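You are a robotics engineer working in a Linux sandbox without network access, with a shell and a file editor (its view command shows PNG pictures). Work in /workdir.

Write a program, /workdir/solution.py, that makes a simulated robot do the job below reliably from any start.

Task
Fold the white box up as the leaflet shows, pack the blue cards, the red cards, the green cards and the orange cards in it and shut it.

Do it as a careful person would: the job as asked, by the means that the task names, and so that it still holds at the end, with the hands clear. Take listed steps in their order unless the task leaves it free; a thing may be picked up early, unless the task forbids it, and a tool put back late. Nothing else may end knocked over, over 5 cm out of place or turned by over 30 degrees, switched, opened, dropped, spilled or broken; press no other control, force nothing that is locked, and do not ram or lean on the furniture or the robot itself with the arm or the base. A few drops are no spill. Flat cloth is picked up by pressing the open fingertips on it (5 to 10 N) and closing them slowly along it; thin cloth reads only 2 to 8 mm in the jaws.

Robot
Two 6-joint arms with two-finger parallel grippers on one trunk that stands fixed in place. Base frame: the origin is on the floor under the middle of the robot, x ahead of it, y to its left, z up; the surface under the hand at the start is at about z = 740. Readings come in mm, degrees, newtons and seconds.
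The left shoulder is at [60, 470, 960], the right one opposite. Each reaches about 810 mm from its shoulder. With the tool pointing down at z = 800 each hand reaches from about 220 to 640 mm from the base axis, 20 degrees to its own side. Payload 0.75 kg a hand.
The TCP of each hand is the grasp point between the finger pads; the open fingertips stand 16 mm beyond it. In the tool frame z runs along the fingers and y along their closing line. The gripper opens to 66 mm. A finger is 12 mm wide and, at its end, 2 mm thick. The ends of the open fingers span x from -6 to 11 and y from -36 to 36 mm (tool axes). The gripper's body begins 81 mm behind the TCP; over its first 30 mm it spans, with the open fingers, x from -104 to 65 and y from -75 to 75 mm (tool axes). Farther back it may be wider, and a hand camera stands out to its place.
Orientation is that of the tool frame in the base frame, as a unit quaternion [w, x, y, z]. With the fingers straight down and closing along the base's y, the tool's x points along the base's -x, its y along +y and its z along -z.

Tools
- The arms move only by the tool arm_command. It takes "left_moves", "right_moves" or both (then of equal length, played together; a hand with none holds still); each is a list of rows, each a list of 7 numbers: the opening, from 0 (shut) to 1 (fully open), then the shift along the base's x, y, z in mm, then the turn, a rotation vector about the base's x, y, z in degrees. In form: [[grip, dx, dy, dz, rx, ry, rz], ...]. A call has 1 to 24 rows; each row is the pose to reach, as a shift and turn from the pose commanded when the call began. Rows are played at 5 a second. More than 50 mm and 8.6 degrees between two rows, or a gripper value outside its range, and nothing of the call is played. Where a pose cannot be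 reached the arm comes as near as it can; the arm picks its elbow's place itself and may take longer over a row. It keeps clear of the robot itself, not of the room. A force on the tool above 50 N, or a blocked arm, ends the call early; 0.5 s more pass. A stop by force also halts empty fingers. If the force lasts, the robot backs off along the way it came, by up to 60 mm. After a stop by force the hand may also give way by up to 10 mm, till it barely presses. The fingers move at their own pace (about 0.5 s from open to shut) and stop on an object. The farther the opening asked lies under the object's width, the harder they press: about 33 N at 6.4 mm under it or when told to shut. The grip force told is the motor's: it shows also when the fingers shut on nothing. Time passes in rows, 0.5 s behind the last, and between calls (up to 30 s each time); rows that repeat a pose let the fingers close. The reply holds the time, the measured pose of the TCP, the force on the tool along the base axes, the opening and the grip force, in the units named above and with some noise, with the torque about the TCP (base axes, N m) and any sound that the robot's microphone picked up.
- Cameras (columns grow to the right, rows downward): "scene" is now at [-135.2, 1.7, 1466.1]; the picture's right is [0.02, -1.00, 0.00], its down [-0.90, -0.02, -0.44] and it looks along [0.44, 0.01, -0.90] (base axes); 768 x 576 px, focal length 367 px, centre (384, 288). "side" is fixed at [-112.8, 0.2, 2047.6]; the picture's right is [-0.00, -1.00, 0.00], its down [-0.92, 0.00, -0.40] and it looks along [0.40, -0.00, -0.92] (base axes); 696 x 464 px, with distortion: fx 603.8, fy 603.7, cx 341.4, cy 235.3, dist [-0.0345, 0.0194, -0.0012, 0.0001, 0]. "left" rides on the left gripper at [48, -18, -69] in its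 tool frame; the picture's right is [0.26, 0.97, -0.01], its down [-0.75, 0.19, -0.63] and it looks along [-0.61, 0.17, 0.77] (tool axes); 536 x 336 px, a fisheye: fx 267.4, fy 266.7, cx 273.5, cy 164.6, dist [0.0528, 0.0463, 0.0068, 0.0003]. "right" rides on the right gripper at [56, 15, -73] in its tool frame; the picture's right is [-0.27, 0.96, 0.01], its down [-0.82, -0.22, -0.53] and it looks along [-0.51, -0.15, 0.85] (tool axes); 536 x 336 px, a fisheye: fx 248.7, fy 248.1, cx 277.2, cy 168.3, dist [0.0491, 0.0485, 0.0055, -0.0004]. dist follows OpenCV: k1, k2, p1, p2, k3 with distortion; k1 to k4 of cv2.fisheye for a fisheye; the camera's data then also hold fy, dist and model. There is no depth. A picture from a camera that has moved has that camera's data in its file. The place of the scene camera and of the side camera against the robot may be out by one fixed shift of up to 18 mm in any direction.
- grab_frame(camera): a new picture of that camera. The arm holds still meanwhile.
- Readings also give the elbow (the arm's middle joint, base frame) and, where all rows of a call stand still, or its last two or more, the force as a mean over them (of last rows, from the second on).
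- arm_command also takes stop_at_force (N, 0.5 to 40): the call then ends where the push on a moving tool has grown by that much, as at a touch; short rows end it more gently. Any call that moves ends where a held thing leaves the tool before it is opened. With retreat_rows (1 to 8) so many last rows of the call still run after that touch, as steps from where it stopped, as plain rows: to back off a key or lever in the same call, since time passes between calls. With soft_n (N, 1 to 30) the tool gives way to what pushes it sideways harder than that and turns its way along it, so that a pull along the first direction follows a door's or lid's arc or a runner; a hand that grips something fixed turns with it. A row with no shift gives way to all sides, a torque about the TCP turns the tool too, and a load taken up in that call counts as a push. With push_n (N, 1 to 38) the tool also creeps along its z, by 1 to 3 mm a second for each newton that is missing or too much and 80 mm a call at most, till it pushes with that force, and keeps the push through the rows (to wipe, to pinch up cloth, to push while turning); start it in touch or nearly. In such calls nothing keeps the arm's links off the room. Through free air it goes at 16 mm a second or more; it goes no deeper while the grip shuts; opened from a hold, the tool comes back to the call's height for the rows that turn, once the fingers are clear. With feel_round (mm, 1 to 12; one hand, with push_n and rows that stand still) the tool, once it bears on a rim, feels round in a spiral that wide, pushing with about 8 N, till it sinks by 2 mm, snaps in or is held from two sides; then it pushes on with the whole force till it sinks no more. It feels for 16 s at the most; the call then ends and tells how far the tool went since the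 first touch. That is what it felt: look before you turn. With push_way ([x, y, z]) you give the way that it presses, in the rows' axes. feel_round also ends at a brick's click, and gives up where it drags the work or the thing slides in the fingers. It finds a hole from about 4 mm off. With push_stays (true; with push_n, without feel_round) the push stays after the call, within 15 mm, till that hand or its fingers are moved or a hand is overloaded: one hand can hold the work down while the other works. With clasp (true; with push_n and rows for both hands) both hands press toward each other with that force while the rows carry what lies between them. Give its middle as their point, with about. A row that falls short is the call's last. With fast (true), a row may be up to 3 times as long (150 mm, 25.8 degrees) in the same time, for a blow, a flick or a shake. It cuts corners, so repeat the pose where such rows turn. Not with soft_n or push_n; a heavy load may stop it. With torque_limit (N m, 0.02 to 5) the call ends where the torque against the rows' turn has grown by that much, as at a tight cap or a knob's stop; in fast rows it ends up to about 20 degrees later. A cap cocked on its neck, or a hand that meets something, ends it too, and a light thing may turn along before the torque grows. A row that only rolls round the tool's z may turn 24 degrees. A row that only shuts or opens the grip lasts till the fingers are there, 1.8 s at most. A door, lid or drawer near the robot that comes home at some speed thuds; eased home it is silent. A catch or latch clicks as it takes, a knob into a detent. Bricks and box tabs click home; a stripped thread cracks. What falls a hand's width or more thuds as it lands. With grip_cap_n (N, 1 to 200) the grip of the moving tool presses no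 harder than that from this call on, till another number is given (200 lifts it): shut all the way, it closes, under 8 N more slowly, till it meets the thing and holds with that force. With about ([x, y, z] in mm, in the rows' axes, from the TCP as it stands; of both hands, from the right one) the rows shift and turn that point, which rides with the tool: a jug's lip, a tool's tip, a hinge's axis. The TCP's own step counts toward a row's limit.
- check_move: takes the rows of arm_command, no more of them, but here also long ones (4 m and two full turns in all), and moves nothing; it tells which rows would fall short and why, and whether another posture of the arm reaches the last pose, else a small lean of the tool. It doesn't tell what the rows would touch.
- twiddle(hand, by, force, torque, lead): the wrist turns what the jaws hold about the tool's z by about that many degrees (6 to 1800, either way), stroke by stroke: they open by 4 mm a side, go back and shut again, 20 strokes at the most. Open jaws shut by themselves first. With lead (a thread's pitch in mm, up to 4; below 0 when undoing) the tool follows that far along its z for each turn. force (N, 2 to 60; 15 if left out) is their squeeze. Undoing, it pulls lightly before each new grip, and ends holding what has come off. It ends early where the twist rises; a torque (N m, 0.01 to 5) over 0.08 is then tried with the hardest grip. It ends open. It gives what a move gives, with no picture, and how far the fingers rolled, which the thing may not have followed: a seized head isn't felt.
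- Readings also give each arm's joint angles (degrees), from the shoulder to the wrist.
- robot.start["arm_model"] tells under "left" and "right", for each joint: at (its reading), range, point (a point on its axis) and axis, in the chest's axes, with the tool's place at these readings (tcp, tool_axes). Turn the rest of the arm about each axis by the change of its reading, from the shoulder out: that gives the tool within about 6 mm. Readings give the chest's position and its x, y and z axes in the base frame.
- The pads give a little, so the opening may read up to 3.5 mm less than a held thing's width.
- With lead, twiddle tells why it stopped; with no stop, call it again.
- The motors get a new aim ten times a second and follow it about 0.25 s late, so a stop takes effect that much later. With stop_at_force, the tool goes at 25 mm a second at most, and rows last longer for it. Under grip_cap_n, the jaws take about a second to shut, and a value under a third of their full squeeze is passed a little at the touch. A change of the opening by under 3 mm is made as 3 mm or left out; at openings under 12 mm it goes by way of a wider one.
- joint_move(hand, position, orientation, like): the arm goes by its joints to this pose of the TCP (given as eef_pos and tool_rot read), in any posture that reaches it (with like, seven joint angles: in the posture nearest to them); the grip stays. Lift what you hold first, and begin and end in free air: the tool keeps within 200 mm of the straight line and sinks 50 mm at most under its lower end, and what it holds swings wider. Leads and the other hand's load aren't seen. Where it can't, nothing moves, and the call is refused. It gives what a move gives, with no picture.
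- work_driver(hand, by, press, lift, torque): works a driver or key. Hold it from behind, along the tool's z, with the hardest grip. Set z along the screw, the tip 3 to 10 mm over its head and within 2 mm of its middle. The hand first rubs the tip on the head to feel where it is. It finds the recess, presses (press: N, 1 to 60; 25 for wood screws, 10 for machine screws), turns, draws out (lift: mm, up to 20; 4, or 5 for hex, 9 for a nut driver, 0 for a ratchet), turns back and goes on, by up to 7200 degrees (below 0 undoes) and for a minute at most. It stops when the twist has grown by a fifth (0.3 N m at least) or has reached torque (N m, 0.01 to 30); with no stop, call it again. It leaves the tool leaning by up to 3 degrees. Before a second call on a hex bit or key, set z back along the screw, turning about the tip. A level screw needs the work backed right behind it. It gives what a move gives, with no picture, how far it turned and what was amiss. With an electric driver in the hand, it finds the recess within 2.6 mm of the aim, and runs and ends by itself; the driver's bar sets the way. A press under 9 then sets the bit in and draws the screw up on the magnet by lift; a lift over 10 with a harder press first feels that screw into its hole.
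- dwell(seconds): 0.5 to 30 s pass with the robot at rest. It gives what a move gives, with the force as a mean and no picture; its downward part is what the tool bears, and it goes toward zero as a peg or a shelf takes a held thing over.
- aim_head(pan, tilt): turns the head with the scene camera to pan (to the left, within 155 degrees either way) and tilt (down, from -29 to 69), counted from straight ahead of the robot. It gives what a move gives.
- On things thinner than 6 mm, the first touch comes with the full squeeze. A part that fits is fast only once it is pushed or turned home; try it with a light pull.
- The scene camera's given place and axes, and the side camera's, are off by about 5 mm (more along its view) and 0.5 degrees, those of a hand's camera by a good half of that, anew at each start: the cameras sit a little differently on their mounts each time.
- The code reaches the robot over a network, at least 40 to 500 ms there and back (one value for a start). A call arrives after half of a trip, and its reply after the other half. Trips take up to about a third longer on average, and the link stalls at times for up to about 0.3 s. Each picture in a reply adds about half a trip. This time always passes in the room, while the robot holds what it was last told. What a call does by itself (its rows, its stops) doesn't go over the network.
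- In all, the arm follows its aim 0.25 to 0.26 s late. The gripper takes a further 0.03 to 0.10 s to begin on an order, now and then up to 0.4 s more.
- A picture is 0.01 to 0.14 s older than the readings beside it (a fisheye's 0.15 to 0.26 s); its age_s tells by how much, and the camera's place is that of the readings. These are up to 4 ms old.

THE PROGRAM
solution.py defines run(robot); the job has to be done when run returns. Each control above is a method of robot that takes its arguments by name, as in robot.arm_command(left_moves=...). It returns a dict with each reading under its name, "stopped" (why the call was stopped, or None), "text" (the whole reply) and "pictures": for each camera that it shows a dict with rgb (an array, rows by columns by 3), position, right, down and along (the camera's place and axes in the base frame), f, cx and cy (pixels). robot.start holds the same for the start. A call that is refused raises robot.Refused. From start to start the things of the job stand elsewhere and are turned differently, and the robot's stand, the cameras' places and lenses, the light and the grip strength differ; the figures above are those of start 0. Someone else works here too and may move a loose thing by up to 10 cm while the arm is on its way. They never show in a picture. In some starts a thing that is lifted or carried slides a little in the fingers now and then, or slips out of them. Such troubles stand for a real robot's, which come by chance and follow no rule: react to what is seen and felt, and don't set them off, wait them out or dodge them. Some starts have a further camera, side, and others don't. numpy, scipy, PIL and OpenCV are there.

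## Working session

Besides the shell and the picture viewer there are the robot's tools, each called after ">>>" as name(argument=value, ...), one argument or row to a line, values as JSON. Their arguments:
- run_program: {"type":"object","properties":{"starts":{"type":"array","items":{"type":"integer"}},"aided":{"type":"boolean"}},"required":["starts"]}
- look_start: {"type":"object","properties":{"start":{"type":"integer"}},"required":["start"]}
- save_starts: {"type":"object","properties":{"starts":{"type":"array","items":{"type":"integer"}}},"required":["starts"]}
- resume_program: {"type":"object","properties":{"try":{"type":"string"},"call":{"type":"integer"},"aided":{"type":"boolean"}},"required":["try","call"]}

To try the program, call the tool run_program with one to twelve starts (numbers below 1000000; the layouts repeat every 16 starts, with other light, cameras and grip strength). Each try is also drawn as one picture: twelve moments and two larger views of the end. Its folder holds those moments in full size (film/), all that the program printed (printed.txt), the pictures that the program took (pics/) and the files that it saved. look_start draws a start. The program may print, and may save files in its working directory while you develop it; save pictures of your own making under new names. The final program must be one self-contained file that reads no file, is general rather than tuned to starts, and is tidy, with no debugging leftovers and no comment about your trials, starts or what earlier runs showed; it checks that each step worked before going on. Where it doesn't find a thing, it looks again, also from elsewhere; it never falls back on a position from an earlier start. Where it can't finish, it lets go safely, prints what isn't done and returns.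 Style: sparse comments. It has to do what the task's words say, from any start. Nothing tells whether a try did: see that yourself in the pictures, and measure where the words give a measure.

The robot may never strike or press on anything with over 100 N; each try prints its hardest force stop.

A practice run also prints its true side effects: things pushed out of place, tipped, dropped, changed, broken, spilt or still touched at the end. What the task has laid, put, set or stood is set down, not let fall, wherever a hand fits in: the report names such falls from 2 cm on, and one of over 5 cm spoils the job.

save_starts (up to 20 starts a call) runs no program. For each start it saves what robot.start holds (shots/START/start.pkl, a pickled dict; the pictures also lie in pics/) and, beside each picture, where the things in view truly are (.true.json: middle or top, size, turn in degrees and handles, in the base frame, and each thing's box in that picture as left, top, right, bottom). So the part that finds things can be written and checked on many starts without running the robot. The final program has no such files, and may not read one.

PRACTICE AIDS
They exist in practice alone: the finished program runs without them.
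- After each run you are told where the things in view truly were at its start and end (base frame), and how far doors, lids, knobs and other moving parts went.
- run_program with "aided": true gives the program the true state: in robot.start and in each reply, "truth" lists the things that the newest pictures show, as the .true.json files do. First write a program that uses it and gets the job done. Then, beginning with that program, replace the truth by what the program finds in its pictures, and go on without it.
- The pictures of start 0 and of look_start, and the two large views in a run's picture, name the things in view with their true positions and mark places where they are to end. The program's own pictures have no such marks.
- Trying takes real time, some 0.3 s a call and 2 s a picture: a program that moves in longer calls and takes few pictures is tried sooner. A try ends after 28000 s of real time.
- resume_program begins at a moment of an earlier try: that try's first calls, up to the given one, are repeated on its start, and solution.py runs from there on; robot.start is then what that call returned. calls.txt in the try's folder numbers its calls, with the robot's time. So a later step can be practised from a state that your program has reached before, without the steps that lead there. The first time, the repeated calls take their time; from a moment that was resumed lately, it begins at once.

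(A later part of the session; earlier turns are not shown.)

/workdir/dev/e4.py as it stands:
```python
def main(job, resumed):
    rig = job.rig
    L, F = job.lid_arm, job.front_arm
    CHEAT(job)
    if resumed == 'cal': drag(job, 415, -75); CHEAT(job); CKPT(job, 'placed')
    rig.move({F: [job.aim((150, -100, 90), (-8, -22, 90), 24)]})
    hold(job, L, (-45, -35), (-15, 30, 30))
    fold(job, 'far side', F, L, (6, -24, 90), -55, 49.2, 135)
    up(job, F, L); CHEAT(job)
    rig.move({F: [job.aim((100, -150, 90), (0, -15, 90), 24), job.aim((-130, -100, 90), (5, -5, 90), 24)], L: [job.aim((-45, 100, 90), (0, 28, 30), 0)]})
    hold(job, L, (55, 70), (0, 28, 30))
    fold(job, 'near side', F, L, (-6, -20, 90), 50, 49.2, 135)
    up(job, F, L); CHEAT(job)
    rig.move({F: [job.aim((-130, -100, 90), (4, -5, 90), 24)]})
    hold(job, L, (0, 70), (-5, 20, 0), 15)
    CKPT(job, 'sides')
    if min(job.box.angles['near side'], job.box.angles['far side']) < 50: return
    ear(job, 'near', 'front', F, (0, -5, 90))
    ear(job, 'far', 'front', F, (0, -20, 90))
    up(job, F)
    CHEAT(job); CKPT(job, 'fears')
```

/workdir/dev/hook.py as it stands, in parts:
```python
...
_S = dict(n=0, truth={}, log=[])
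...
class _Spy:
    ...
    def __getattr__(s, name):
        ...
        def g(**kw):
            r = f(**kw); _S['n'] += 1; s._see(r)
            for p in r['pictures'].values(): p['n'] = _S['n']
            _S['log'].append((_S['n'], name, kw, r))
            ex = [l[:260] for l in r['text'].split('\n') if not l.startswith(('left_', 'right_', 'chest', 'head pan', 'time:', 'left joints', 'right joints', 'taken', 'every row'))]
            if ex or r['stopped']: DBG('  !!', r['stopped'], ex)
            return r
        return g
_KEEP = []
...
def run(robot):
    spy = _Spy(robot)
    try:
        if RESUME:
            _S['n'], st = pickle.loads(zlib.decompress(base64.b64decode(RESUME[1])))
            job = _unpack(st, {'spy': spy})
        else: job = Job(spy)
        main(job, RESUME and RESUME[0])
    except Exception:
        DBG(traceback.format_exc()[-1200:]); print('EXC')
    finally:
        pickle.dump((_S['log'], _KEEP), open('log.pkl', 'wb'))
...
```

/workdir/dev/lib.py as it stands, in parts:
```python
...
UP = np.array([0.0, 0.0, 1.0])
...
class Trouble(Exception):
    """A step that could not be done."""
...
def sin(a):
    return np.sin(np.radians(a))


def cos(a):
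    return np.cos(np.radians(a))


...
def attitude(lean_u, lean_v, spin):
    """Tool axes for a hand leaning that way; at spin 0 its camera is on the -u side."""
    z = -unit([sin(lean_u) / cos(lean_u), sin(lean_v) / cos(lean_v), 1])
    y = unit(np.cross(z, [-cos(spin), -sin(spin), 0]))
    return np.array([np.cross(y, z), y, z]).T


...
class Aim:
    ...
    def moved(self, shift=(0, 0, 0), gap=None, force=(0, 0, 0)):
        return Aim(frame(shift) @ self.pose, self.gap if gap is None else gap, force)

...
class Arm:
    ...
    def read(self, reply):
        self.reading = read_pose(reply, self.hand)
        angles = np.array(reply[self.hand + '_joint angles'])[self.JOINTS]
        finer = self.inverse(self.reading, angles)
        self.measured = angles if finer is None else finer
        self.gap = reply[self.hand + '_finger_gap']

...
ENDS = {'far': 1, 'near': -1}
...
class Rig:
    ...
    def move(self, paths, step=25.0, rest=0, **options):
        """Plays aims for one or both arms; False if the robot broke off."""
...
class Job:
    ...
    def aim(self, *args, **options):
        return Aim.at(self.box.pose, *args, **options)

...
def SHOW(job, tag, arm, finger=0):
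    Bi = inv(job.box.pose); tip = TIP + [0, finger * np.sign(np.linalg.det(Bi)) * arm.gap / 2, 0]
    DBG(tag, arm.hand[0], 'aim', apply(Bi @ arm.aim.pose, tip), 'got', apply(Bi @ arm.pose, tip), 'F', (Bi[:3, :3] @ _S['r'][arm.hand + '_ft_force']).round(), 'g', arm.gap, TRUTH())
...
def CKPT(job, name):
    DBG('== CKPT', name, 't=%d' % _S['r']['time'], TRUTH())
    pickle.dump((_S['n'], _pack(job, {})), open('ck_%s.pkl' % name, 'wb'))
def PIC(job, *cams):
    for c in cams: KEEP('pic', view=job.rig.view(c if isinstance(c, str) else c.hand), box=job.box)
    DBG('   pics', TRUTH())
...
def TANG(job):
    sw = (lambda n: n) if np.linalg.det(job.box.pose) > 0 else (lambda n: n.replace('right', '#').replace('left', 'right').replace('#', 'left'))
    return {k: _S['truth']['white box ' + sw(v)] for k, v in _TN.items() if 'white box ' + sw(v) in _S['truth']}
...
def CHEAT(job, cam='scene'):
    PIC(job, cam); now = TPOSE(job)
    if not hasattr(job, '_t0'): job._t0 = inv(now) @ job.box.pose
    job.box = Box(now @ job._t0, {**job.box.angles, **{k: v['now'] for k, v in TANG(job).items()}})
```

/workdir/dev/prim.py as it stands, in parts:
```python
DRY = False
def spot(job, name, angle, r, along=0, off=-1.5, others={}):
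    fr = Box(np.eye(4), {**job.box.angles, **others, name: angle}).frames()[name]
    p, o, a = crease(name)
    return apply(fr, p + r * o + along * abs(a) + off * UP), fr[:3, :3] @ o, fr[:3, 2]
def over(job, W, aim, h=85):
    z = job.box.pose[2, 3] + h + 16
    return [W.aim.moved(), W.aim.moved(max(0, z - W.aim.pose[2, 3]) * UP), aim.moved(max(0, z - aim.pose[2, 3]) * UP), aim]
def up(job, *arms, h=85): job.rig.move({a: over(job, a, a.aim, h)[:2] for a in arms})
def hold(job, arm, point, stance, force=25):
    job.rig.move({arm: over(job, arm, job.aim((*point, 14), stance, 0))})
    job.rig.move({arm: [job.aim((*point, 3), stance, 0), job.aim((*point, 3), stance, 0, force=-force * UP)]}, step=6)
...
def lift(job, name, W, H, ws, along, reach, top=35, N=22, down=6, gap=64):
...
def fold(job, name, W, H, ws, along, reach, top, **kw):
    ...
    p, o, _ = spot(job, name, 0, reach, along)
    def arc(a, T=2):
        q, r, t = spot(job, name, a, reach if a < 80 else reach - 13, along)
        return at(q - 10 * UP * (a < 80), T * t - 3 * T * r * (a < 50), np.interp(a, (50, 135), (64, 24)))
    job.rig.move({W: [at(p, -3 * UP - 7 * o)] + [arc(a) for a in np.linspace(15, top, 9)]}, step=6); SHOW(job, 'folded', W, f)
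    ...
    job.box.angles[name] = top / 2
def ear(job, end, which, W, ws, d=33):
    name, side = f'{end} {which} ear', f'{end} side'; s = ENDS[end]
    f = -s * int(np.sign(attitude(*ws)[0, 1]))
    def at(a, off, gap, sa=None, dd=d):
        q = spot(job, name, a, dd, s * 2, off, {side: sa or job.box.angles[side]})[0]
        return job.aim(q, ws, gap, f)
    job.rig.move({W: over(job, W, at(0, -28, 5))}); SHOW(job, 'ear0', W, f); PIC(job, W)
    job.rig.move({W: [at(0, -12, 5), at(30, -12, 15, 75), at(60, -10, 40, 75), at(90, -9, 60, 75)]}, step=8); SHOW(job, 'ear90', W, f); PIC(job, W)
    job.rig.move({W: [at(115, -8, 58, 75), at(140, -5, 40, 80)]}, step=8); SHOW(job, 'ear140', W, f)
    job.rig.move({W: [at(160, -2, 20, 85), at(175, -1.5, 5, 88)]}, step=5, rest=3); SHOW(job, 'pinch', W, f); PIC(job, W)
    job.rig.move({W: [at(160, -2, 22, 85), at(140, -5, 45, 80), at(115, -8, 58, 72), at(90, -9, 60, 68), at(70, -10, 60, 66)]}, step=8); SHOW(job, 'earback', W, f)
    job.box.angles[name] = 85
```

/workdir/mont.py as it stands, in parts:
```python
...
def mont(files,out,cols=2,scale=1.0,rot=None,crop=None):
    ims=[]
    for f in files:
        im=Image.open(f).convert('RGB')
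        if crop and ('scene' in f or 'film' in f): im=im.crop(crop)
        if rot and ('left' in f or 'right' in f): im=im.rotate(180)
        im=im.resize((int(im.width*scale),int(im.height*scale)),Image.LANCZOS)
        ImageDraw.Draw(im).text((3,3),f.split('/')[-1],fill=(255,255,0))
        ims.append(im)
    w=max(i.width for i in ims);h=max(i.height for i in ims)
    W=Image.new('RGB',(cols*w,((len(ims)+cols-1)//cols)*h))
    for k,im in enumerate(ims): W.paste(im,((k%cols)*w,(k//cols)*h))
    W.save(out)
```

>>> resume_program(
  try="014_start0",
  call=40,
  aided=true,
)

```text
start 0: the program ran to its end; ended at 159 s after 44 calls; force stops 0; side effects: cardbox is still touched; picture: runs/015_start0/film.png
truly, at the start (base frame, mm): white box middle [396.0, -119.0, 742.0], turned -13.0 degrees; blue cards middle [296.0, -354.0, 750.0], turned 15.0 degrees; white box inside top [396.0, -117.0, 743.0], turned -13.0 degrees; red cards middle [373.0, 264.0, 750.0], turned -36.0 degrees; green cards middle [515.0, -391.0, 750.0], turned -160.0 degrees; orange cards middle [445.0, 348.0, 750.0], turned 169.0 degrees; white box right front ear middle [498.0, -254.0, 742.0], turned to -0.0 degrees (shut 90.0, open 0.0); white box wall top middle [365.0, -250.0, 742.0], turned to -0.0 degrees (shut 90.0, open 0.0); white box inner wall middle [358.0, -276.0, 742.0], turned to -0.0 degrees (shut 90.0, open 0.0); white box front wall middle [371.0, -222.0, 742.0], turned to -0.0 degrees (shut 90.0, open 0.0); white box left lid wing middle [327.0, 114.0, 742.0], turned to 0.0 degrees (shut 90.0, open 0.0); white box left back ear middle [293.0, 14.0, 742.0], turned to 0.0 degrees (shut 90.0, open 0.0); white box right side middle [523.0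, -149.0, 742.0], turned to 0.0 degrees (shut 90.0, open 0.0); white box lid middle [444.0, 83.0, 742.0], turned to 0.0 degrees (shut 90.0, open 0.0); white box back wall middle [420.0, -16.0, 742.0], turned to -0.0 degrees (shut 90.0, open 0.0); white box lid flap middle [466.0, 177.0, 742.0], turned to 0.0 degrees (shut 90.0, open 0.0)
truly, at the end (base frame, mm): white box middle [461.0, -72.0, 742.0], turned 29.0 degrees; blue cards middle [296.0, -354.0, 750.0], turned 15.0 degrees; white box inside top [460.0, -70.0, 743.0], turned 29.0 degrees; red cards middle [375.0, 296.0, 750.0], turned -9.0 degrees; green cards middle [515.0, -391.0, 750.0], turned -160.0 degrees; orange cards middle [445.0, 348.0, 750.0], turned 169.0 degrees; white box back wall middle [410.0, 21.0, 742.0], turned to 0.1 degrees (shut 90.0, open 0.0); white box inner wall middle [539.0, -213.0, 749.0], turned to 3.5 degrees (shut 90.0, open 0.0); white box wall top middle [526.0, -189.0, 744.0], turned to 3.7 degrees (shut 90.0, open 0.0); white box front wall middle [513.0, -165.0, 743.0], turned to 2.1 degrees (shut 90.0, open 0.0); white box right back ear middle [514.0, 79.0, 763.0], turned to -0.0 degrees (shut 90.0, open 0.0); white box left back ear middle [307.0, -36.0, 764.0], turned to -1.5 degrees (shut 90.0, open 0.0); white box lid middle [361.0, 110.0, 742.0], turned to -0.1 degrees (shut 90.0, open 0.0); white box right side middle [566.0, -14.0, 763.0], turned to 58.5 degrees (shut 90.0, open 0.0); white box left side middle [359.0, -128.0, 764.0], turned to 64.6 degrees (shut 90.0, open 0.0); white box right front ear middle [618.0, -108.0, 763.0], turned to -0.1 degrees (shut 90.0, open 0.0)
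truly, parts that move: white box right front ear turns from 90 (shut) to 0 (open) degrees: -0 at the start, -0.1 to -0 on the way, -0.1 at the end; white box wall top turns from 90 (shut) to 0 (open) degrees: -0 at the start, -0 to 5.1 on the way, 3.7 at the end; white box inner wall turns from 90 (shut) to 0 (open) degrees: -0 at the start, -0 to 4.9 on the way, 3.5 at the end; white box front wall turns from 90 (shut) to 0 (open) degrees: -0 at the start, -8 to 2.1 on the way, 2.1 at the end; white box left lid wing turns from 90 (shut) to 0 (open) degrees: 0 at the start, 0 to 0.1 on the way, 0.1 at the end; white box left back ear turns from 90 (shut) to 0 (open) degrees: 0 at the start, -2 to 0 on the way, -1.5 at the end; white box right side turns from 90 (shut) to 0 (open) degrees: 0 at the start, 0 to 117.7 on the way, 58.5 at the end; white box lid turns from 90 (shut) to 0 (open) degrees: 0 at the start, -0.2 to 0 on the way, -0.1 at the end
```

```bash
cd /workdir && ./lg | grep -v pics; ./m . 4 400 56-120
```

```text
runs/015_start0 22:40
46 in r aim [156.7 -55.    1.9] got [154.3 -56.2   2.2] F [21.  0.  1.] g 66.0 | T [414, -82, 742] y-3 t0 
47 lifted r aim [148.7 -55.   30.4] got [144.6 -57.   31.7] F [21.  4.  5.] g 66.0 | T [414, -82, 742] y-3 t0 Rside=38
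48 off r aim [161.8 -55.    2. ] got [160.3 -56.1   2. ] F [-0. -1.  4.] g 64.2 | T [414, -82, 742] y-3 t0 Rside=14
49 folded r aim [ 82.1 -55.   30.2] got [ 89.1 -56.5  38.5] F [9. 3. 2.] g 24.3 | T [414, -82, 742] y-3 t0 Rside=118
50 back r aim [135.6 -55.   33.2] got [135.4 -54.   35.1] F [-8. -4.  1.] g 61.5 | T [414, -82, 742] y-3 t0 Rside=59
57 in r aim [-156.7   50.     1.6] got [-154.1   48.6    1.1] F [-23.  -7.  13.] g 66.0 | T [415, -82, 742] y-3 t0 Rside=59
58 lifted r aim [-148.7   50.    30.1] got [-149.1   47.8   24.1] F [-16.   2.  -2.] g 66.0 | T [415, -82, 742] y-3 t0 Lside=28 Rside=59
59 off r aim [-161.9   50.     1.7] got [-163.5   47.7    0.9] F [-3. -7.  7.] g 64.5 | T [415, -82, 742] y-2 t0 Lside=8 Rside=59
60 folded r aim [-82.   50.   29.9] got [-84.9  54.7  34.2] F [-6. -4.  6.] g 24.0 | T [416, -82, 742] y-3 t0 Lside=124 Rside=59
61 back r aim [-135.3   50.    32.9] got [-134.7   49.9   33.9] F [ 2.  4. -1.] g 60.9 | T [416, -82, 742] y-3 t0 Lside=62 Rside=59
66 == CKPT sides t=132 | T [416, -82, 742] y-3 t0 Lside=62 Rside=59
67 ear0 r aim [-144.5 -111.3   13.1] got [-146.3 -112.8   13.8] F [-0.  2.  2.] g 4.2 | T [416, -82, 742] y-3 t0 Lside=62 Rside=59
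69 ear90 r aim [-82.3 -87.3  37. ] got [ -82.  -104.5   32.3] F [ -9. -19.   9.] g 58.8 | T [423, -77, 745] y-2 t2 back=2 front=-8 inner=2 Lfe=24 Lside=110 Rside=59 top=4
71 ear140 r aim [-87.  -56.2  33.4] got [-83.6 -72.8  34. ] F [ -9. -22.  15.] g 39.3 | T [429, -70, 743] y-3 t1 front=-4 inner=2 Lfe=13 Lside=113 Rside=59
72 pinch r aim [-103.5  -45.6   29.6] got [-91.4 -66.7  33.7] F [ -7. -26.  21.] g 4.2 | T [426, -69, 743] y-6 t1 front=-4 Lfe=12 Lside=112 Rside=59
74 earback r aim [-91.7 -99.   38.3] got [-95.  -92.4  36.8] F [  4.  11. -11.] g 61.5 | T [413, -87, 745] y-1 t2 back=2 front=-3 Lbe=-2 Lfe=10 Lside=115 Rside=59
75 ear0 r aim [ 145.1 -111.3   12.2] got [ 145.5 -111.8   14.6] F [-3. -1.  5.] g 4.2 | T [461, -72, 742] y29 t0 front=2 inner=5 Lside=65 Rside=58 top=5
77 ear90 r aim [ 81.9 -87.3  38.3] got [ 82.7 -87.1  38.8] F [-7. -4.  1.] g 59.7 | T [461, -72, 742] y29 t0 front=2 inner=4 Lfe=9 Rside=58 top=4
79 ear140 r aim [ 86.8 -56.2  34.6] got [ 86.4 -56.8  36.8] F [-6. -4.  2.] g 39.6 | T [461, -72, 742] y29 t0 front=2 inner=4 Lfe=9 Rside=58 top=4
80 pinch r aim [102.9 -45.6  30.8] got [104.5 -45.6  32.7] F [-8. -4.  1.] g 5.4 | T [461, -72, 742] y29 t0 front=2 inner=4 Lfe=9 Rside=58 top=4
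82 earback r aim [ 92.  -99.   39.6] got [ 91.7 -97.9  39.3] F [ 4.  2. -1.] g 60.9 | T [461, -72, 742] y29 t0 front=2 inner=4 Lfe=9 Rside=58 top=4
84 == CKPT fears t=159 | T [461, -72, 742] y29 t0 front=2 inner=4 Lside=65 Rside=58 top=4
```

View /workdir/pics/a.png

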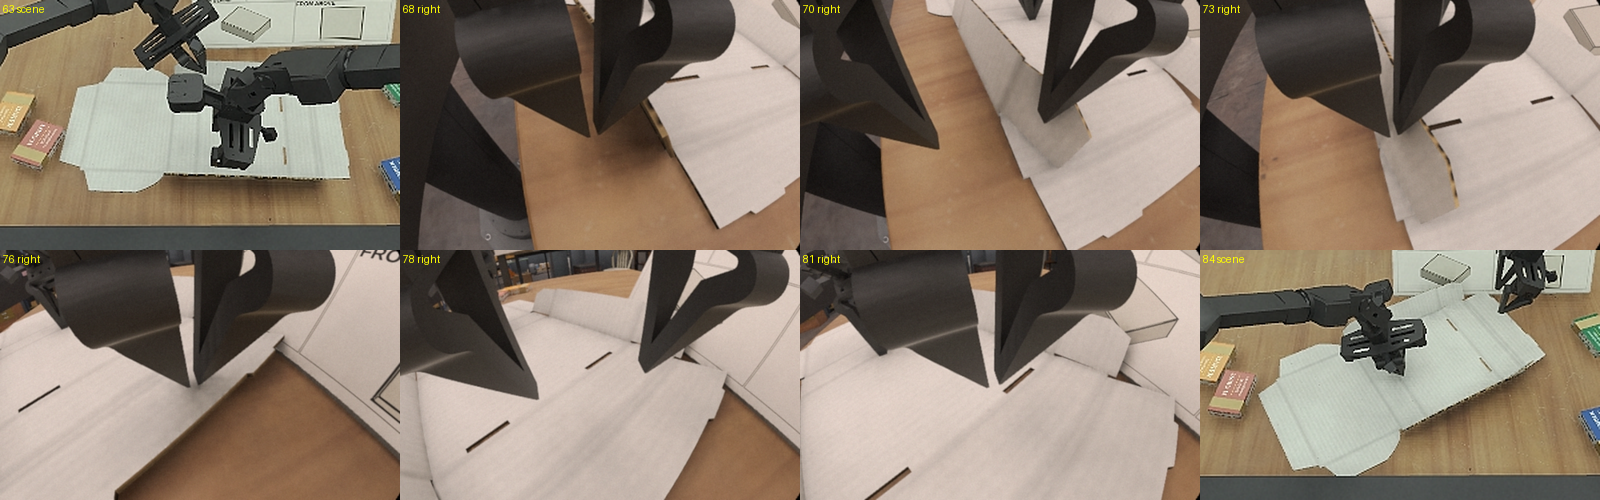

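```bash
cd /workdir && python3 - <<'E'
s=open('dev/prim.py').read()
s=s.replace("def arc(a, T=2)","def arc(a, T=5)").replace("T * t - 3 * T * r * (a < 50)","T * t * min(1, a / 100 + .2) - T * r * (a < 50)")
s=s[:s.index('def ear')]+'''def ear(job, end, which, W, ws, d=33):
    name, side = f'{end} {which} ear', f'{end} side'; s = ENDS[end]
    f = -s * int(np.sign(attitude(*ws)[0, 1]))
    def at(a, off, gap, sa=None, T=0, dd=d):
        q, r, t = spot(job, name, a, dd, s * 4, off, {side: sa or job.box.angles[side]})
        return job.aim(q * [1, 1, 0] + 31 * UP, ws, gap, f, T * t * [1, 1, 0])
    job.rig.move({W: over(job, W, at(0, -28, 5))}); SHOW(job, 'ear0', W, f)
    job.rig.move({W: [at(0, -12, 5, 83, 1), at(15, -12, 5, 83, 3), at(40, -12, 20, 83, 2)]}, step=8); SHOW(job, 'ear40', W, f)
    job.rig.move({W: [at(60, -10, 40, 80, 1.5), at(90, -9, 60, 72, 1.5)]}, step=8); SHOW(job, 'ear90', W, f); PIC(job, W)
    if not DRY and TANG(job)[name]['now'] < 55: raise Trouble('ear')
    job.rig.move({W: [at(115, -8, 58, 72, 1), at(140, -5, 40, 80)]}, step=8); SHOW(job, 'ear140', W, f)
    job.rig.move({W: [at(160, -2, 20, 85), at(175, -1.5, 0, 88)]}, step=5, rest=3); SHOW(job, 'pinch', W, f); PIC(job, W)
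    job.rig.move({W: [at(160, -2, 22, 85), at(140, -5, 45, 80), at(115, -8, 58, 72), at(90, -9, 60, 68), at(70, -10, 60, 66)]}, step=8); SHOW(job, 'earback', W, f)
    job.box.angles[name] = 85
'''
open('dev/prim.py','w').write(s)
s=open('dev/e4.py').read()
s=s.replace("49.2, 135","49.2, 140")
s=s[:s.index("    rig.move({F: [job.aim((-130, -100, 90), (4")]+'''    CKPT(job, 'sides')
    if min(job.box.angles['near side'], job.box.angles['far side']) < 50: return
    ears(job)
def ears(job):
    rig = job.rig
    L, F = job.lid_arm, job.front_arm
    for end, which, W, H, hp, hs, ws in (('near', 'front', F, L, (-86, 60), (0, 22, 90), (0, -12, 90)), ('near', 'back', L, F, (-86, -60), (0, -12, -60), (0, 30, -90)),
                                         ('far', 'back', L, F, (90, -60), (-5, -15, -90), (-6, 40, -90)), ('far', 'front', F, L, (95, 60), (-12, 30, 90), (0, -25, 90))):
        e = 1 if which == 'back' else -1
        rig.move({W: [job.aim((ENDS[end] * 140, e * 130, 90), ws, 5)], H: [job.aim((*hp, 85), hs, 0)]})
        hold(job, H, hp, hs, 20); PIC(job, W)
        ear(job, end, which, W, ws)
        up(job, W); up(job, H); CHEAT(job); CKPT(job, end + which)
'''
open('dev/e4.py','w').write(s)
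E
./build e4 014:placed; ./dry
```

```text
resume runs/014_start0 call 40
15 ['l', 'r'] main:11>fold:1>lift:7 {'hands': 16}
16 ['r'] main:11>fold:1>lift:11 {'hands': 12}
24 ['r'] main:15>ears:8>ear:6 {'trunk': 7}
47 ['l'] main:15>ears:8>ear:6 {'reach': 579, 'lim': 6}
50 ['l'] main:15>ears:8>ear:10 {'lim': 7}
51 ['l'] main:15>ears:8>ear:11 {'reach': 580, 'lim': 5}
52 ['l'] main:15>ears:8>ear:12 {'reach': 581, 'lim': 5}
58 ['l'] main:15>ears:7>hold:2 {'low': 24}
66 ['l'] main:15>ears:9>up:0 {'low': 24}
dry ok: 66 moves, 158 s
```

>>> resume_program(
  try="014_start0",
  call=40,
  aided=true,
)

```text
start 0: the program ran to its end; ended at 214 s after 78 calls; force stops 0; side effects: cardbox right front ear is still touched; cardbox right back ear is still touched; picture: runs/016_start0/film.png
truly, at the start (base frame, mm): white box middle [396.0, -119.0, 742.0], turned -13.0 degrees; blue cards middle [296.0, -354.0, 750.0], turned 15.0 degrees; white box inside top [396.0, -117.0, 743.0], turned -13.0 degrees; red cards middle [373.0, 264.0, 750.0], turned -36.0 degrees; green cards middle [515.0, -391.0, 750.0], turned -160.0 degrees; orange cards middle [445.0, 348.0, 750.0], turned 169.0 degrees; white box right front ear middle [498.0, -254.0, 742.0], turned to -0.0 degrees (shut 90.0, open 0.0); white box wall top middle [365.0, -250.0, 742.0], turned to -0.0 degrees (shut 90.0, open 0.0); white box inner wall middle [358.0, -276.0, 742.0], turned to -0.0 degrees (shut 90.0, open 0.0); white box front wall middle [371.0, -222.0, 742.0], turned to -0.0 degrees (shut 90.0, open 0.0); white box left lid wing middle [327.0, 114.0, 742.0], turned to 0.0 degrees (shut 90.0, open 0.0); white box left back ear middle [293.0, 14.0, 742.0], turned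 to 0.0 degrees (shut 90.0, open 0.0); white box right side middle [523.0, -149.0, 742.0], turned to 0.0 degrees (shut 90.0, open 0.0); white box lid middle [444.0, 83.0, 742.0], turned to 0.0 degrees (shut 90.0, open 0.0); white box back wall middle [420.0, -16.0, 742.0], turned to -0.0 degrees (shut 90.0, open 0.0); white box lid flap middle [466.0, 177.0, 742.0], turned to 0.0 degrees (shut 90.0, open 0.0)
truly, at the end (base frame, mm): white box middle [424.0, -80.0, 742.0], turned -7.0 degrees; blue cards middle [296.0, -354.0, 750.0], turned 15.0 degrees; white box inside top [424.0, -79.0, 743.0], turned -7.0 degrees; red cards middle [374.0, 288.0, 750.0], turned -17.0 degrees; green cards middle [515.0, -391.0, 750.0], turned -160.0 degrees; orange cards middle [445.0, 348.0, 750.0], turned 169.0 degrees; white box right back ear middle [515.0, -29.0, 765.0], turned to 127.1 degrees (shut 90.0, open 0.0); white box right front ear middle [496.0, -188.0, 765.0], turned to 47.1 degrees (shut 90.0, open 0.0); white box right side middle [529.0, -93.0, 767.0], turned to 92.6 degrees (shut 90.0, open 0.0); white box back wall middle [437.0, 25.0, 742.0], turned to 0.0 degrees (shut 90.0, open 0.0); white box front wall middle [411.0, -186.0, 742.0], turned to -0.0 degrees (shut 90.0, open 0.0); white box wall top middle [408.0, -213.0, 742.0], turned to 0.1 degrees (shut 90.0, open 0.0); white box inner wall middle [404.0, -241.0, 742.0], turned to -0.0 degrees (shut 90.0, open 0.0); white box right lid wing middle [570.0, 114.0, 742.0], turned to 0.1 degrees (shut 90.0, open 0.0); white box left back ear middle [342.0, 8.0, 776.0], turned to 92.1 degrees (shut 90.0, open 0.0); white box lid middle [450.0, 125.0, 742.0], turned to -0.0 degrees (shut 90.0, open 0.0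)
truly, parts that move: white box right front ear turns from 90 (shut) to 0 (open) degrees: -0 at the start, -3.6 to 47.1 on the way, 47.1 at the end; white box wall top turns from 90 (shut) to 0 (open) degrees: -0 at the start, -0 to 0.1 on the way, 0.1 at the end; white box inner wall turns from 90 (shut) to 0 (open) degrees: -0 at the start, -0 to -0 on the way, -0 at the end; white box front wall turns from 90 (shut) to 0 (open) degrees: -0 at the start, -0 to -0 on the way, -0 at the end; white box left lid wing turns from 90 (shut) to 0 (open) degrees: 0 at the start, 0 to 0.1 on the way, 0.1 at the end; white box left back ear turns from 90 (shut) to 0 (open) degrees: 0 at the start, -9 to 172 on the way, 92.1 at the end; white box right side turns from 90 (shut) to 0 (open) degrees: 0 at the start, 0 to 134.3 on the way, 92.6 at the end; white box lid turns from 90 (shut) to 0 (open) degrees: 0 at the start, 0 to 0 on the way, -0 at the end
EXC
```

```bash
cd /workdir && ./lg | grep -v pics; SKIP=scene ./m . 4 400 64-140
```

```text
runs/016_start0 22:45
46 in r aim [156.7 -55.    1.9] got [154.4 -56.7   2.1] F [22.  0.  1.] g 66.0 | T [415, -82, 742] y-3 t0 
47 lifted r aim [148.7 -55.   30.4] got [145.4 -56.9  31. ] F [23.  3.  6.] g 66.0 | T [414, -82, 742] y-3 t0 Rside=37
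48 off r aim [161.7 -55.    2. ] got [160.6 -55.9   2.1] F [-1. -1.  6.] g 63.9 | T [414, -82, 742] y-3 t0 Rside=14
49 folded r aim [ 79.7 -55.   27.9] got [ 79.8 -55.5  31.8] F [8. 1. 2.] g 24.0 | T [414, -82, 742] y-3 t0 Rside=134
50 back r aim [133.7 -55.   34.5] got [133.3 -53.6  36.3] F [-9. -4.  1.] g 60.0 | T [414, -82, 742] y-3 t0 Rside=68
57 in r aim [-156.7   50.     1.6] got [-154.3   48.     1.2] F [-22.  -7.  10.] g 66.0 | T [415, -82, 742] y-3 t0 Rside=68
58 lifted r aim [-148.7   50.    30.1] got [-147.7   49.6   26.4] F [-16.   2.  -2.] g 66.0 | T [415, -81, 742] y-3 t0 Lside=31 Rside=68
59 off r aim [-161.9   50.     1.7] got [-166.5   46.9    1. ] F [-4. -8. 10.] g 64.5 | T [415, -81, 742] y-3 t0 Lside=10 Rside=68
60 folded r aim [-79.9  50.   27.6] got [-76.9  50.5  31.6] F [-6. -5.  7.] g 24.3 | T [416, -80, 742] y-3 t0 Lbe=-2 Lfe=-2 Lside=136 Rside=68
61 back r aim [-134.    50.    34.1] got [-132.9   50.    35.2] F [ 4.  5. -3.] g 60.6 | T [416, -80, 742] y-3 t0 Lside=69 Rside=68
63 == CKPT sides t=125 | T [416, -81, 742] y-3 t0 Lside=69 Rside=68
68 ear0 r aim [-142.9 -111.3   32. ] got [-144.3 -111.2   30.7] F [1. 1. 2.] g 5.7 | T [417, -81, 742] y-3 t0 Lside=69
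69 ear40 r aim [ -98.1 -111.3   32. ] got [ -99.  -106.5   34.2] F [-5. -2.  3.] g 20.1 | T [417, -81, 742] y-3 t0 Lbe=-9 Lfe=39 Lside=87
70 ear90 r aim [-84.4 -87.3  32. ] got [-83.6 -86.8  32.9] F [-3. -5.  2.] g 59.7 | T [417, -81, 742] y-3 t0 Lfe=92 Lside=79
72 ear140 r aim [-87.2 -56.2  32. ] got [-85.7 -57.1  31.8] F [-3. -4.  2.] g 39.6 | T [417, -81, 742] y-3 t0 Lfe=135 Lside=69
73 pinch r aim [-99.9 -45.6  32. ] got [-101.4  -50.5   31.4] F [ -6. -11.   6.] g 6.6 | T [417, -81, 742] y-3 t0 Lbe=-9 Lfe=172 Lside=87
75 earback r aim [-94.2 -99.   32. ] got [-94.1 -96.6  32.9] F [ 1.  5. -3.] g 58.2 | T [417, -81, 742] y-3 t0 Lfe=92 Lside=65
78 == CKPT nearfront t=148 | T [417, -81, 742] y-3 t0 Lfe=92 Lside=65
84 ear0 l aim [-144.8  111.3   33.5] got [-144.9  111.5   35.1] F [ 0. -1.  3.] g 3.9 | T [417, -81, 742] y-3 t0 Lfe=46 Lside=66
85 ear40 l aim [-98.4 111.3  33.5] got [-100.9  107.2   37.6] F [-7.  5.  4.] g 19.5 | T [417, -81, 742] y-3 t0 Lbe=38 Lfe=33 Lside=80
86 ear90 l aim [-84.1  87.3  33.5] got [-84.2  88.1  33.9] F [-3.  7.  2.] g 60.3 | T [417, -81, 742] y-3 t0 Lbe=83 Lfe=42 Lside=71
88 ear140 l aim [-86.9  56.2  33.5] got [-85.9  58.6  32.9] F [-6.  9.  2.] g 40.2 | T [417, -81, 742] y-3 t0 Lbe=129 Lfe=45 Lside=67
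89 pinch l aim [-99.6  45.6  33.5] got [-102.7   51.6   32.5] F [-9. 16.  8.] g 7.2 | T [420, -85, 742] y-5 t0 Lbe=172 Lfe=34 Lside=81
91 earback l aim [-92.8  99.   33.5] got [-92.8  96.6  36.1] F [ 4. -5. -4.] g 60.9 | T [420, -85, 742] y-5 t0 Lbe=92 Lfe=47 Lside=65
94 == CKPT nearback t=174 | T [419, -85, 742] y-5 t0 Lbe=92 Lfe=61 Lside=64
99 ear0 l aim [143.4 111.3  34.2] got [143.9 109.6  43.4] F [-16.   8.   4.] g 5.1 | T [419, -85, 742] y-5 t0 Lfe=62 Rside=68
100 ear40 l aim [ 98.4 111.3  34.2] got [ 99.1 108.   40.3] F [12. -5. -3.] g 19.5 | T [419, -85, 742] y-5 t0 Lfe=62 Rbe=30 Rfe=-4 Rside=87
101 ear90 l aim [84.2 87.3 34.2] got [84.1 87.1 37.4] F [-12.   9.   2.] g 60.0 | T [419, -86, 742] y-5 t0 Lfe=62 Rbe=83 Rside=71
103 ear140 l aim [86.9 56.2 34.2] got [90.2 59.3 37.6] F [-13.   9.   3.] g 40.2 | T [419, -86, 742] y-5 t0 Lfe=62 Rbe=126 Rside=62
104 pinch l aim [99.7 45.6 33.8] got [110.5  56.4  42.7] F [-8.  9.  4.] g 6.9 | T [419, -85, 742] y-5 t0 Lfe=62 Rbe=172 Rside=79
106 earback l aim [93.  99.  34.2] got [92.2 98.2 35.5] F [14. -8. -4.] g 60.6 | T [419, -85, 742] y-5 t0 Lfe=62 Rbe=92 Rside=67
109 == CKPT farback t=196 | T [419, -85, 742] y-5 t0 Lfe=62 Rbe=92 Rside=67
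115 ear0 r aim [ 144.4 -111.3   33.1] got [ 144.3 -109.8   35.3] F [1. 0. 3.] g 3.9 | T [426, -83, 742] y-6 t0 Lbe=92 Rbe=127 Rside=93
116 ear40 r aim [  98.3 -111.3   33.1] got [  97.2 -109.    34.9] F [ 8.  3. -3.] g 19.8 | T [426, -83, 742] y-6 t0 Lbe=92 Rbe=127 Rfe=33 Rside=93
117 ear90 r aim [ 83.9 -87.3  33.1] got [ 91.4 -98.9  35.1] F [-7. -9.  3.] g 60.6 | T [424, -80, 742] y-7 t0 Lbe=92 Rbe=127 Rfe=47 Rside=93
118 Traceback (most recent call last):
  File "solution.py", line 746, in run
    main(job, RESUME and RESUME[0])
    ~~~~^^^^^^^^^^^^^^^^^^^^^^^^^^^
  File "solution.py", line 843, in main
    ears(job)
    ~~~~^^^^^
  File "solution.py", line 852, in ears
    ear(job, end, which, W, ws)
    ~~~^^^^^^^^^^^^^^^^^^^^^^^^
  File "solution.py", line 823, in ear
    if not DRY and TANG(job)[name]['now'] < 55: raise Trouble('ear')
                                                ^^^^^^^^^^^^^^^^^^^^
<run_path>.Trouble: ear
```

View /workdir/pics/a.png

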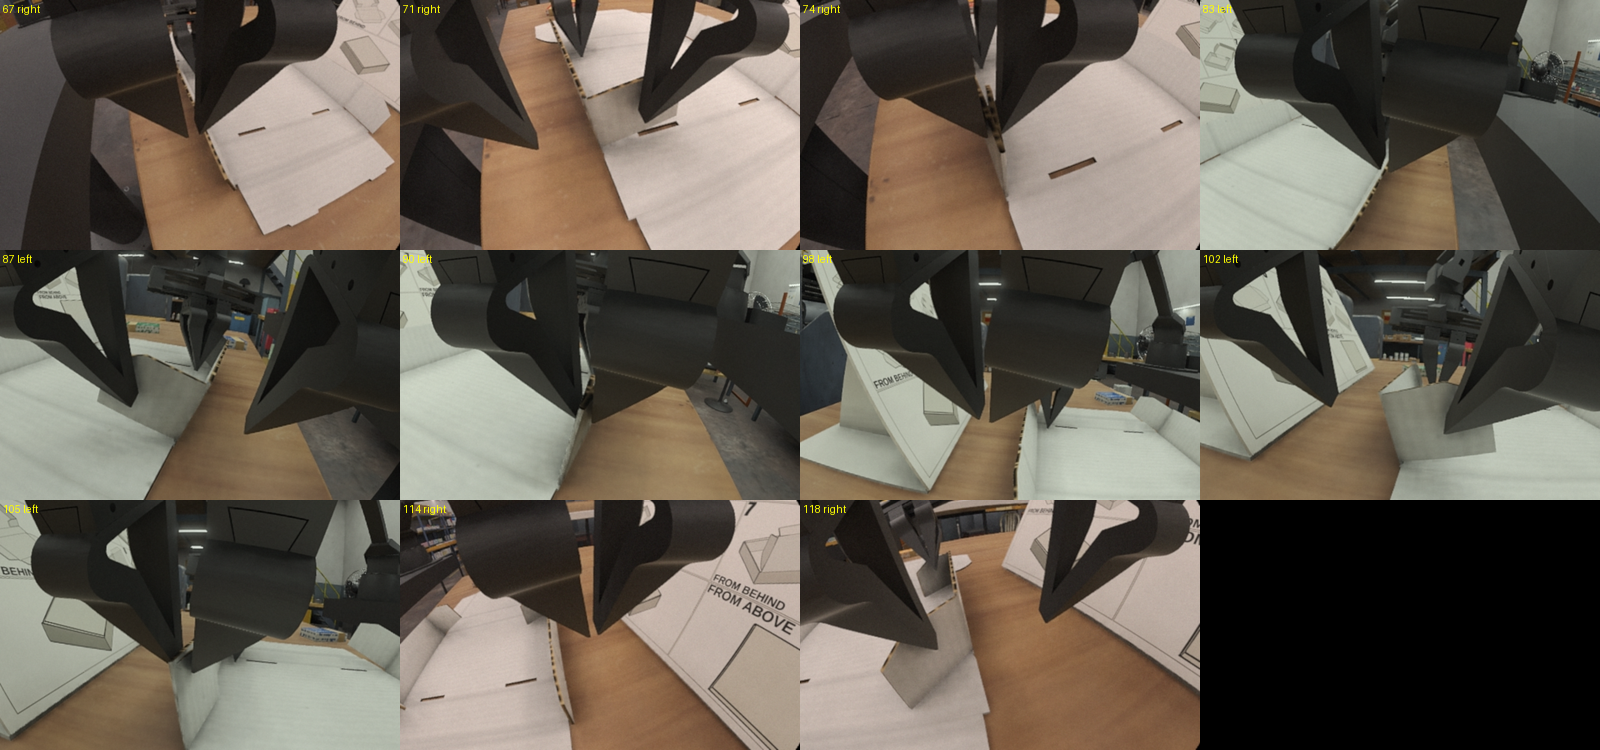

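```bash
cd /workdir
python3 - <<'E'
s=open('dev/prim.py').read()
s=s.replace("[at(160, -2, 20, 85), at(175, -1.5, 0, 88)]}, step=5, rest=3)","[at(160, -2, 26, 80), at(172, -1.5, 5, 81)]}, step=5, rest=3)").replace("[at(160, -2, 22, 85), at(140","[at(160, -2, 26, 80), at(140")
s+='''def front(job):
    rig = job.rig; L, F = job.lid_arm, job.front_arm
    rig.move({F: [job.aim((0, -170, 90), (0, -8, 0), 64)], L: [job.aim((0, 55, 85), (-8, 25, 0), 0)]})
    hold(job, L, (0, 55), (-8, 25, 0))
    lift(job, 'front', F, L, (0, -8, 0), 0, 101.5, top=35, N=12); PIC(job, F)
    ws = (0, -30, 0); f = int(np.sign(attitude(*ws)[1, 1]))
    rig.move({F: [job.aim((0, -205, 12), (0, -20, 0), 10, f), job.aim((0, -195, 4), ws, 0, f)]}, step=12); SHOW(job, 'pre', F, f)
    def arc(a):
        q, r, t = spot(job, 'front', a, 101.5, 0, -4)
        return job.aim(q - 13 * UP, ws, 0, f, 1.5 * t - 3 * r * (a < 50))
    rig.move({F: [arc(a) for a in range(10, 91, 10)]}, step=8); SHOW(job, 'up', F, f); PIC(job, F)
    for a, gap, lv, T in ((25, 10, -30, 7), (55, 30, -28, 4), (90, 48, -25, 4), (115, 42, -18, 4), (135, 32, -10, 4), (160, 20, -3, 3), (180, 0, 0, 0)):
        r, t = np.array([0, sin(a), cos(a)]), np.array([0, cos(a), -sin(a)])
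        rig.move({F: [job.aim(np.array([0, -80 + a / 45, 51]) + 33 * r - 1.5 * t - [0, 4 * (a == 180), 0], (0, lv, 0), gap, f, T * t)]}, step=5, rest=2); PIC(job, F); SHOW(job, 'roll%d' % a, F, f)
    rig.move({F: [F.aim.moved(gap=30)]}, rest=3); PIC(job, F); SHOW(job, 'open', F, f)
'''
open('dev/prim.py','w').write(s)
E
cat > dev/e6.py <<'E'
def main(job, resumed):
    rig = job.rig
    L, F = job.lid_arm, job.front_arm
    CHEAT(job)
    if resumed == 'sides': ears(job)
    front(job); CKPT(job, 'front')
def ears(job):
    rig = job.rig
    L, F = job.lid_arm, job.front_arm
    for end, which, W, H, hp, hs, ws in (('near', 'front', F, L, (-88, 50), (0, 22, 90), (2, -15, 90)), ('near', 'back', L, F, (-86, -28), (0, -12, -60), (2, 35, -90)),
                                         ('far', 'front', F, L, (96, 50), (-12, 30, 90), (0, -25, 90)), ('far', 'back', L, F, (92, -25), (-5, -18, -90), (-6, 38, -90))):
        e = 1 if which == 'back' else -1
        rig.move({W: [job.aim((ENDS[end] * 140, e * 130, 90), ws, 5)], H: [job.aim((*hp, 85), hs, 0)]})
        hold(job, H, hp, hs, 20)
        ear(job, end, which, W, ws)
        up(job, W); up(job, H); CHEAT(job); CKPT(job, end + which)
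E
./build e6 016:sides; ./dry
```

```text
resume runs/016_start0 call 63
4 ['r'] main:4>ears:8>ear:6 {'trunk': 9}
26 ['l'] main:4>ears:7>hold:1 {'lim': 7}
27 ['l'] main:4>ears:7>hold:2 {'lim': 5, 'low': 24}
35 ['l'] main:4>ears:9>up:0 {'lim': 5, 'low': 24}
40 ['l'] main:4>ears:8>ear:6 {'reach': 587, 'lim': 3}
41 ['l'] main:4>ears:8>ear:7 {'reach': 580, 'lim': 6}
43 ['l'] main:4>ears:8>ear:10 {'reach': 583, 'lim': 5}
44 ['l'] main:4>ears:8>ear:11 {'reach': 592, 'lim': 1}
45 ['l'] main:4>ears:8>ear:12 {'reach': 592, 'lim': 1}
dry ok: 65 moves, 146 s
```

```bash
cd /workdir && sed -i 's/(-6, 38, -90)/(-12, 38, -90)/' dev/e6.py; ./build e6 016:sides; ./dry | tail -5
```

```text
resume runs/016_start0 call 63
27 ['l'] main:4>ears:7>hold:2 {'lim': 5, 'low': 24}
35 ['l'] main:4>ears:9>up:0 {'lim': 5, 'low': 24}
44 ['l'] main:4>ears:8>ear:11 {'reach': 578, 'lim': 6}
45 ['l'] main:4>ears:8>ear:12 {'reach': 578, 'lim': 6}
dry ok: 65 moves, 146 s
```

>>> resume_program(
  try="016_start0",
  call=63,
  aided=true,
)

```text
start 0: the program ran to its end; ended at 215 s after 53 calls; force stops 0; side effects: cardbox right front ear is still touched; picture: runs/017_start0/film.png
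truly, at the start (base frame, mm): white box middle [396.0, -119.0, 742.0], turned -13.0 degrees; blue cards middle [296.0, -354.0, 750.0], turned 15.0 degrees; white box inside top [396.0, -117.0, 743.0], turned -13.0 degrees; red cards middle [373.0, 264.0, 750.0], turned -36.0 degrees; green cards middle [515.0, -391.0, 750.0], turned -160.0 degrees; orange cards middle [445.0, 348.0, 750.0], turned 169.0 degrees; white box right front ear middle [498.0, -254.0, 742.0], turned to -0.0 degrees (shut 90.0, open 0.0); white box wall top middle [365.0, -250.0, 742.0], turned to -0.0 degrees (shut 90.0, open 0.0); white box inner wall middle [358.0, -276.0, 742.0], turned to -0.0 degrees (shut 90.0, open 0.0); white box front wall middle [371.0, -222.0, 742.0], turned to -0.0 degrees (shut 90.0, open 0.0); white box left lid wing middle [327.0, 114.0, 742.0], turned to 0.0 degrees (shut 90.0, open 0.0); white box left back ear middle [293.0, 14.0, 742.0], turned to 0.0 degrees (shut 90.0, open 0.0); white box right side middle [523.0, -149.0, 742.0], turned to 0.0 degrees (shut 90.0, open 0.0); white box lid middle [444.0, 83.0, 742.0], turned to 0.0 degrees (shut 90.0, open 0.0); white box back wall middle [420.0, -16.0, 742.0], turned to -0.0 degrees (shut 90.0, open 0.0); white box lid flap middle [466.0, 177.0, 742.0], turned to 0.0 degrees (shut 90.0, open 0.0)
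truly, at the end (base frame, mm): white box middle [416.0, -82.0, 742.0], turned -4.0 degrees; blue cards middle [296.0, -354.0, 750.0], turned 15.0 degrees; white box inside top [416.0, -80.0, 743.0], turned -4.0 degrees; red cards middle [374.0, 286.0, 750.0], turned -19.0 degrees; green cards middle [515.0, -391.0, 750.0], turned -160.0 degrees; orange cards middle [445.0, 348.0, 750.0], turned 169.0 degrees; white box right front ear middle [513.0, -153.0, 777.0], turned to 116.2 degrees (shut 90.0, open 0.0); white box right side middle [538.0, -89.0, 761.0], turned to 52.1 degrees (shut 90.0, open 0.0); white box right back ear middle [545.0, 16.0, 761.0], turned to -1.5 degrees (shut 90.0, open 0.0); white box back wall middle [423.0, 24.0, 742.0], turned to -0.0 degrees (shut 90.0, open 0.0); white box front wall middle [409.0, -188.0, 742.0], turned to 0.1 degrees (shut 90.0, open 0.0); white box wall top middle [408.0, -215.0, 742.0], turned to 0.1 degrees (shut 90.0, open 0.0); white box inner wall middle [406.0, -243.0, 742.0], turned to -0.0 degrees (shut 90.0, open 0.0); white box left back ear middle [330.0, 2.0, 776.0], turned to 91.1 degrees (shut 90.0, open 0.0); white box right lid wing middle [550.0, 121.0, 742.0], turned to 0.1 degrees (shut 90.0, open 0.0); white box lid middle [429.0, 125.0, 742.0], turned to 0.0 degrees (shut 90.0, open 0.0)
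truly, parts that move: white box right front ear turns from 90 (shut) to 0 (open) degrees: -0 at the start, -0.5 to 172 on the way, 116.2 at the end; white box wall top turns from 90 (shut) to 0 (open) degrees: -0 at the start, -0 to 0.1 on the way, 0.1 at the end; white box inner wall turns from 90 (shut) to 0 (open) degrees: -0 at the start, -0 to -0 on the way, -0 at the end; white box front wall turns from 90 (shut) to 0 (open) degrees: -0 at the start, -0 to 0.1 on the way, 0.1 at the end; white box left lid wing turns from 90 (shut) to 0 (open) degrees: 0 at the start, 0 to 0.1 on the way, 0.1 at the end; white box left back ear turns from 90 (shut) to 0 (open) degrees: 0 at the start, -14.7 to 172 on the way, 91.1 at the end; white box right side turns from 90 (shut) to 0 (open) degrees: 0 at the start, 0 to 134.3 on the way, 52.1 at the end; white box lid turns from 90 (shut) to 0 (open) degrees: 0 at the start, 0 to 0 on the way, 0 at the end
EXC
```

```bash
cd /workdir && ./lg | grep -v 'pics\|ear0\|ear140\|ear90\|earback'; SKIP=scene ./m . 4 400 124-170
```

```text
runs/017_start0 22:49
69 ear40 r aim [ -98.1 -111.3   32.3] got [ -99.5 -106.9   34.3] F [-6. -3.  5.] g 20.1 | T [417, -82, 742] y-3 t0 Lbe=-10 Lfe=43 Lside=84
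73 pinch r aim [-104.   -45.8   32.3] got [-103.2  -52.5   32.7] F [ -7. -13.   9.] g 7.2 | T [417, -81, 742] y-3 t0 Lbe=-15 Lfe=172 Lside=85
78 == CKPT nearfront t=148 | T [417, -81, 742] y-3 t0 Lfe=92 Lside=65
84 ear40 l aim [-98.4 111.3  33.9] got [-101.2  108.    37.3] F [-5.  4.  5.] g 19.5 | T [417, -81, 742] y-3 t0 Lbe=37 Lfe=86 Lside=81 Rside=68
88 pinch l aim [-103.6   45.8   33.8] got [-105.9   48.6   33.9] F [-8. 11.  6.] g 8.1 | T [417, -82, 742] y-3 t0 Lbe=172 Lfe=86 Lside=82 Rside=68
99 ear40 r aim [  98.4 -111.3   33.1] got [  99.2 -108.4   39.2] F [8. 3. 1.] g 19.5 | T [417, -82, 742] y-3 t0 Lbe=91 Rbe=-10 Rfe=38 Rside=82
103 pinch r aim [103.9 -45.8  33.1] got [109.4 -53.8  35.2] F [ 6. -1.  1.] g 7.5 | T [417, -82, 742] y-4 t0 Lbe=91 Rfe=172 Rside=78
108 == CKPT farfront t=201 | T [416, -82, 742] y-3 t0 Lbe=91 Rfe=92 Rside=66
109   !! None ['left hand out of reach, approached as far as the arm can: row 11 (row 11: joint 6 at its end (1 is at the shoulder); short by 5.0 mm and 6.0 degrees)']
110   !! None ['left hand out of reach, approached as far as the arm can: row 1 (row 1: joint 6 at its end (1 is at the shoulder); short by 2.0 mm and 5.0 degrees)']
113   !! None ['left hand out of reach, approached as far as the arm can: row 3 (row 3: joint 6 at its end (1 is at the shoulder); short by 20.0 mm and 1.0 degrees)']
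114 ear40 l aim [ 98.1 111.3  34. ] got [78.5 79.9 86.7] F [10. -6. -2.] g 20.1 | T [416, -82, 742] y-4 t0 Lbe=91 Rfe=116 Rside=52
115   !! None ['left hand out of reach, approached as far as the arm can: row 4 (row 4: joint 6 at its end (1 is at the shoulder); short by 7.0 mm and 0.0 degrees)']
116 Traceback (most recent call last):
  File "solution.py", line 746, in run
    main(job, RESUME and RESUME[0])
    ~~~~^^^^^^^^^^^^^^^^^^^^^^^^^^^
  File "solution.py", line 847, in main
    if resumed == 'sides': ears(job)
                           ~~~~^^^^^
  File "solution.py", line 857, in ears
    ear(job, end, which, W, ws)
    ~~~^^^^^^^^^^^^^^^^^^^^^^^^
  File "solution.py", line 823, in ear
    if not DRY and TANG(job)[name]['now'] < 55: raise Trouble('ear')
                                                ^^^^^^^^^^^^^^^^^^^^
<run_path>.Trouble: ear
Traceback (most recent call last):
AttributeError: '_idat' object has no attribute 'fileno'

During handling of the above exception, another exception occurred:

Traceback (most recent call last):
  File "/workdir/./m", line 20, in <module>
    W.save('/workdir/pics/a.png')
    ~~~~~~^^^^^^^^^^^^^^^^^^^^^^^
ValueError: cannot write empty image
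```

View /workdir/pics/a.png

```bash
cd /workdir && python3 - <<'E'
s=open('dev/e6.py').read()
s=s.replace("(96, 50), (-12, 30, 90)","(92, 50), (-12, 30, 70)").replace("if resumed == 'sides': ears(job)","ears(job, {'sides': 0, 'nearfront': 1, 'nearback': 2, 'farfront': 3}.get(resumed, 4))").replace("def ears(job)","def ears(job, k)").replace("-90))):","-90)))[k:]:")
open('dev/e6.py','w').write(s)
s=open('dev/hook.py').read()
s=s.replace("            return r\n        return g","            if 'approached as far' in r['text'] and _S.get('strict', 1): raise RuntimeError('short')\n            return r\n        return g").replace("traceback.format_exc()[-1200:]","' '.join(l.strip() for l in traceback.format_exc().split('\\n') if '^^' not in l).replace('File \"solution.py\",', '')[-500:]")
open('dev/hook.py','w').write(s)
E
sed -i 's/^W=Image.new/fs=fs or [max(P)]\nW=Image.new/' m
./build e6 017:nearback; ./dry | tail -5
```

```text
resume runs/017_start0 call 93
11 ['l'] main:4>ears:9>up:0 {'lim': 5}
16 ['l'] main:4>ears:8>ear:6 {'lim': 7}
20 ['l'] main:4>ears:8>ear:11 {'reach': 580, 'lim': 6}
21 ['l'] main:4>ears:8>ear:12 {'reach': 580, 'lim': 6}
dry ok: 41 moves, 95 s
```

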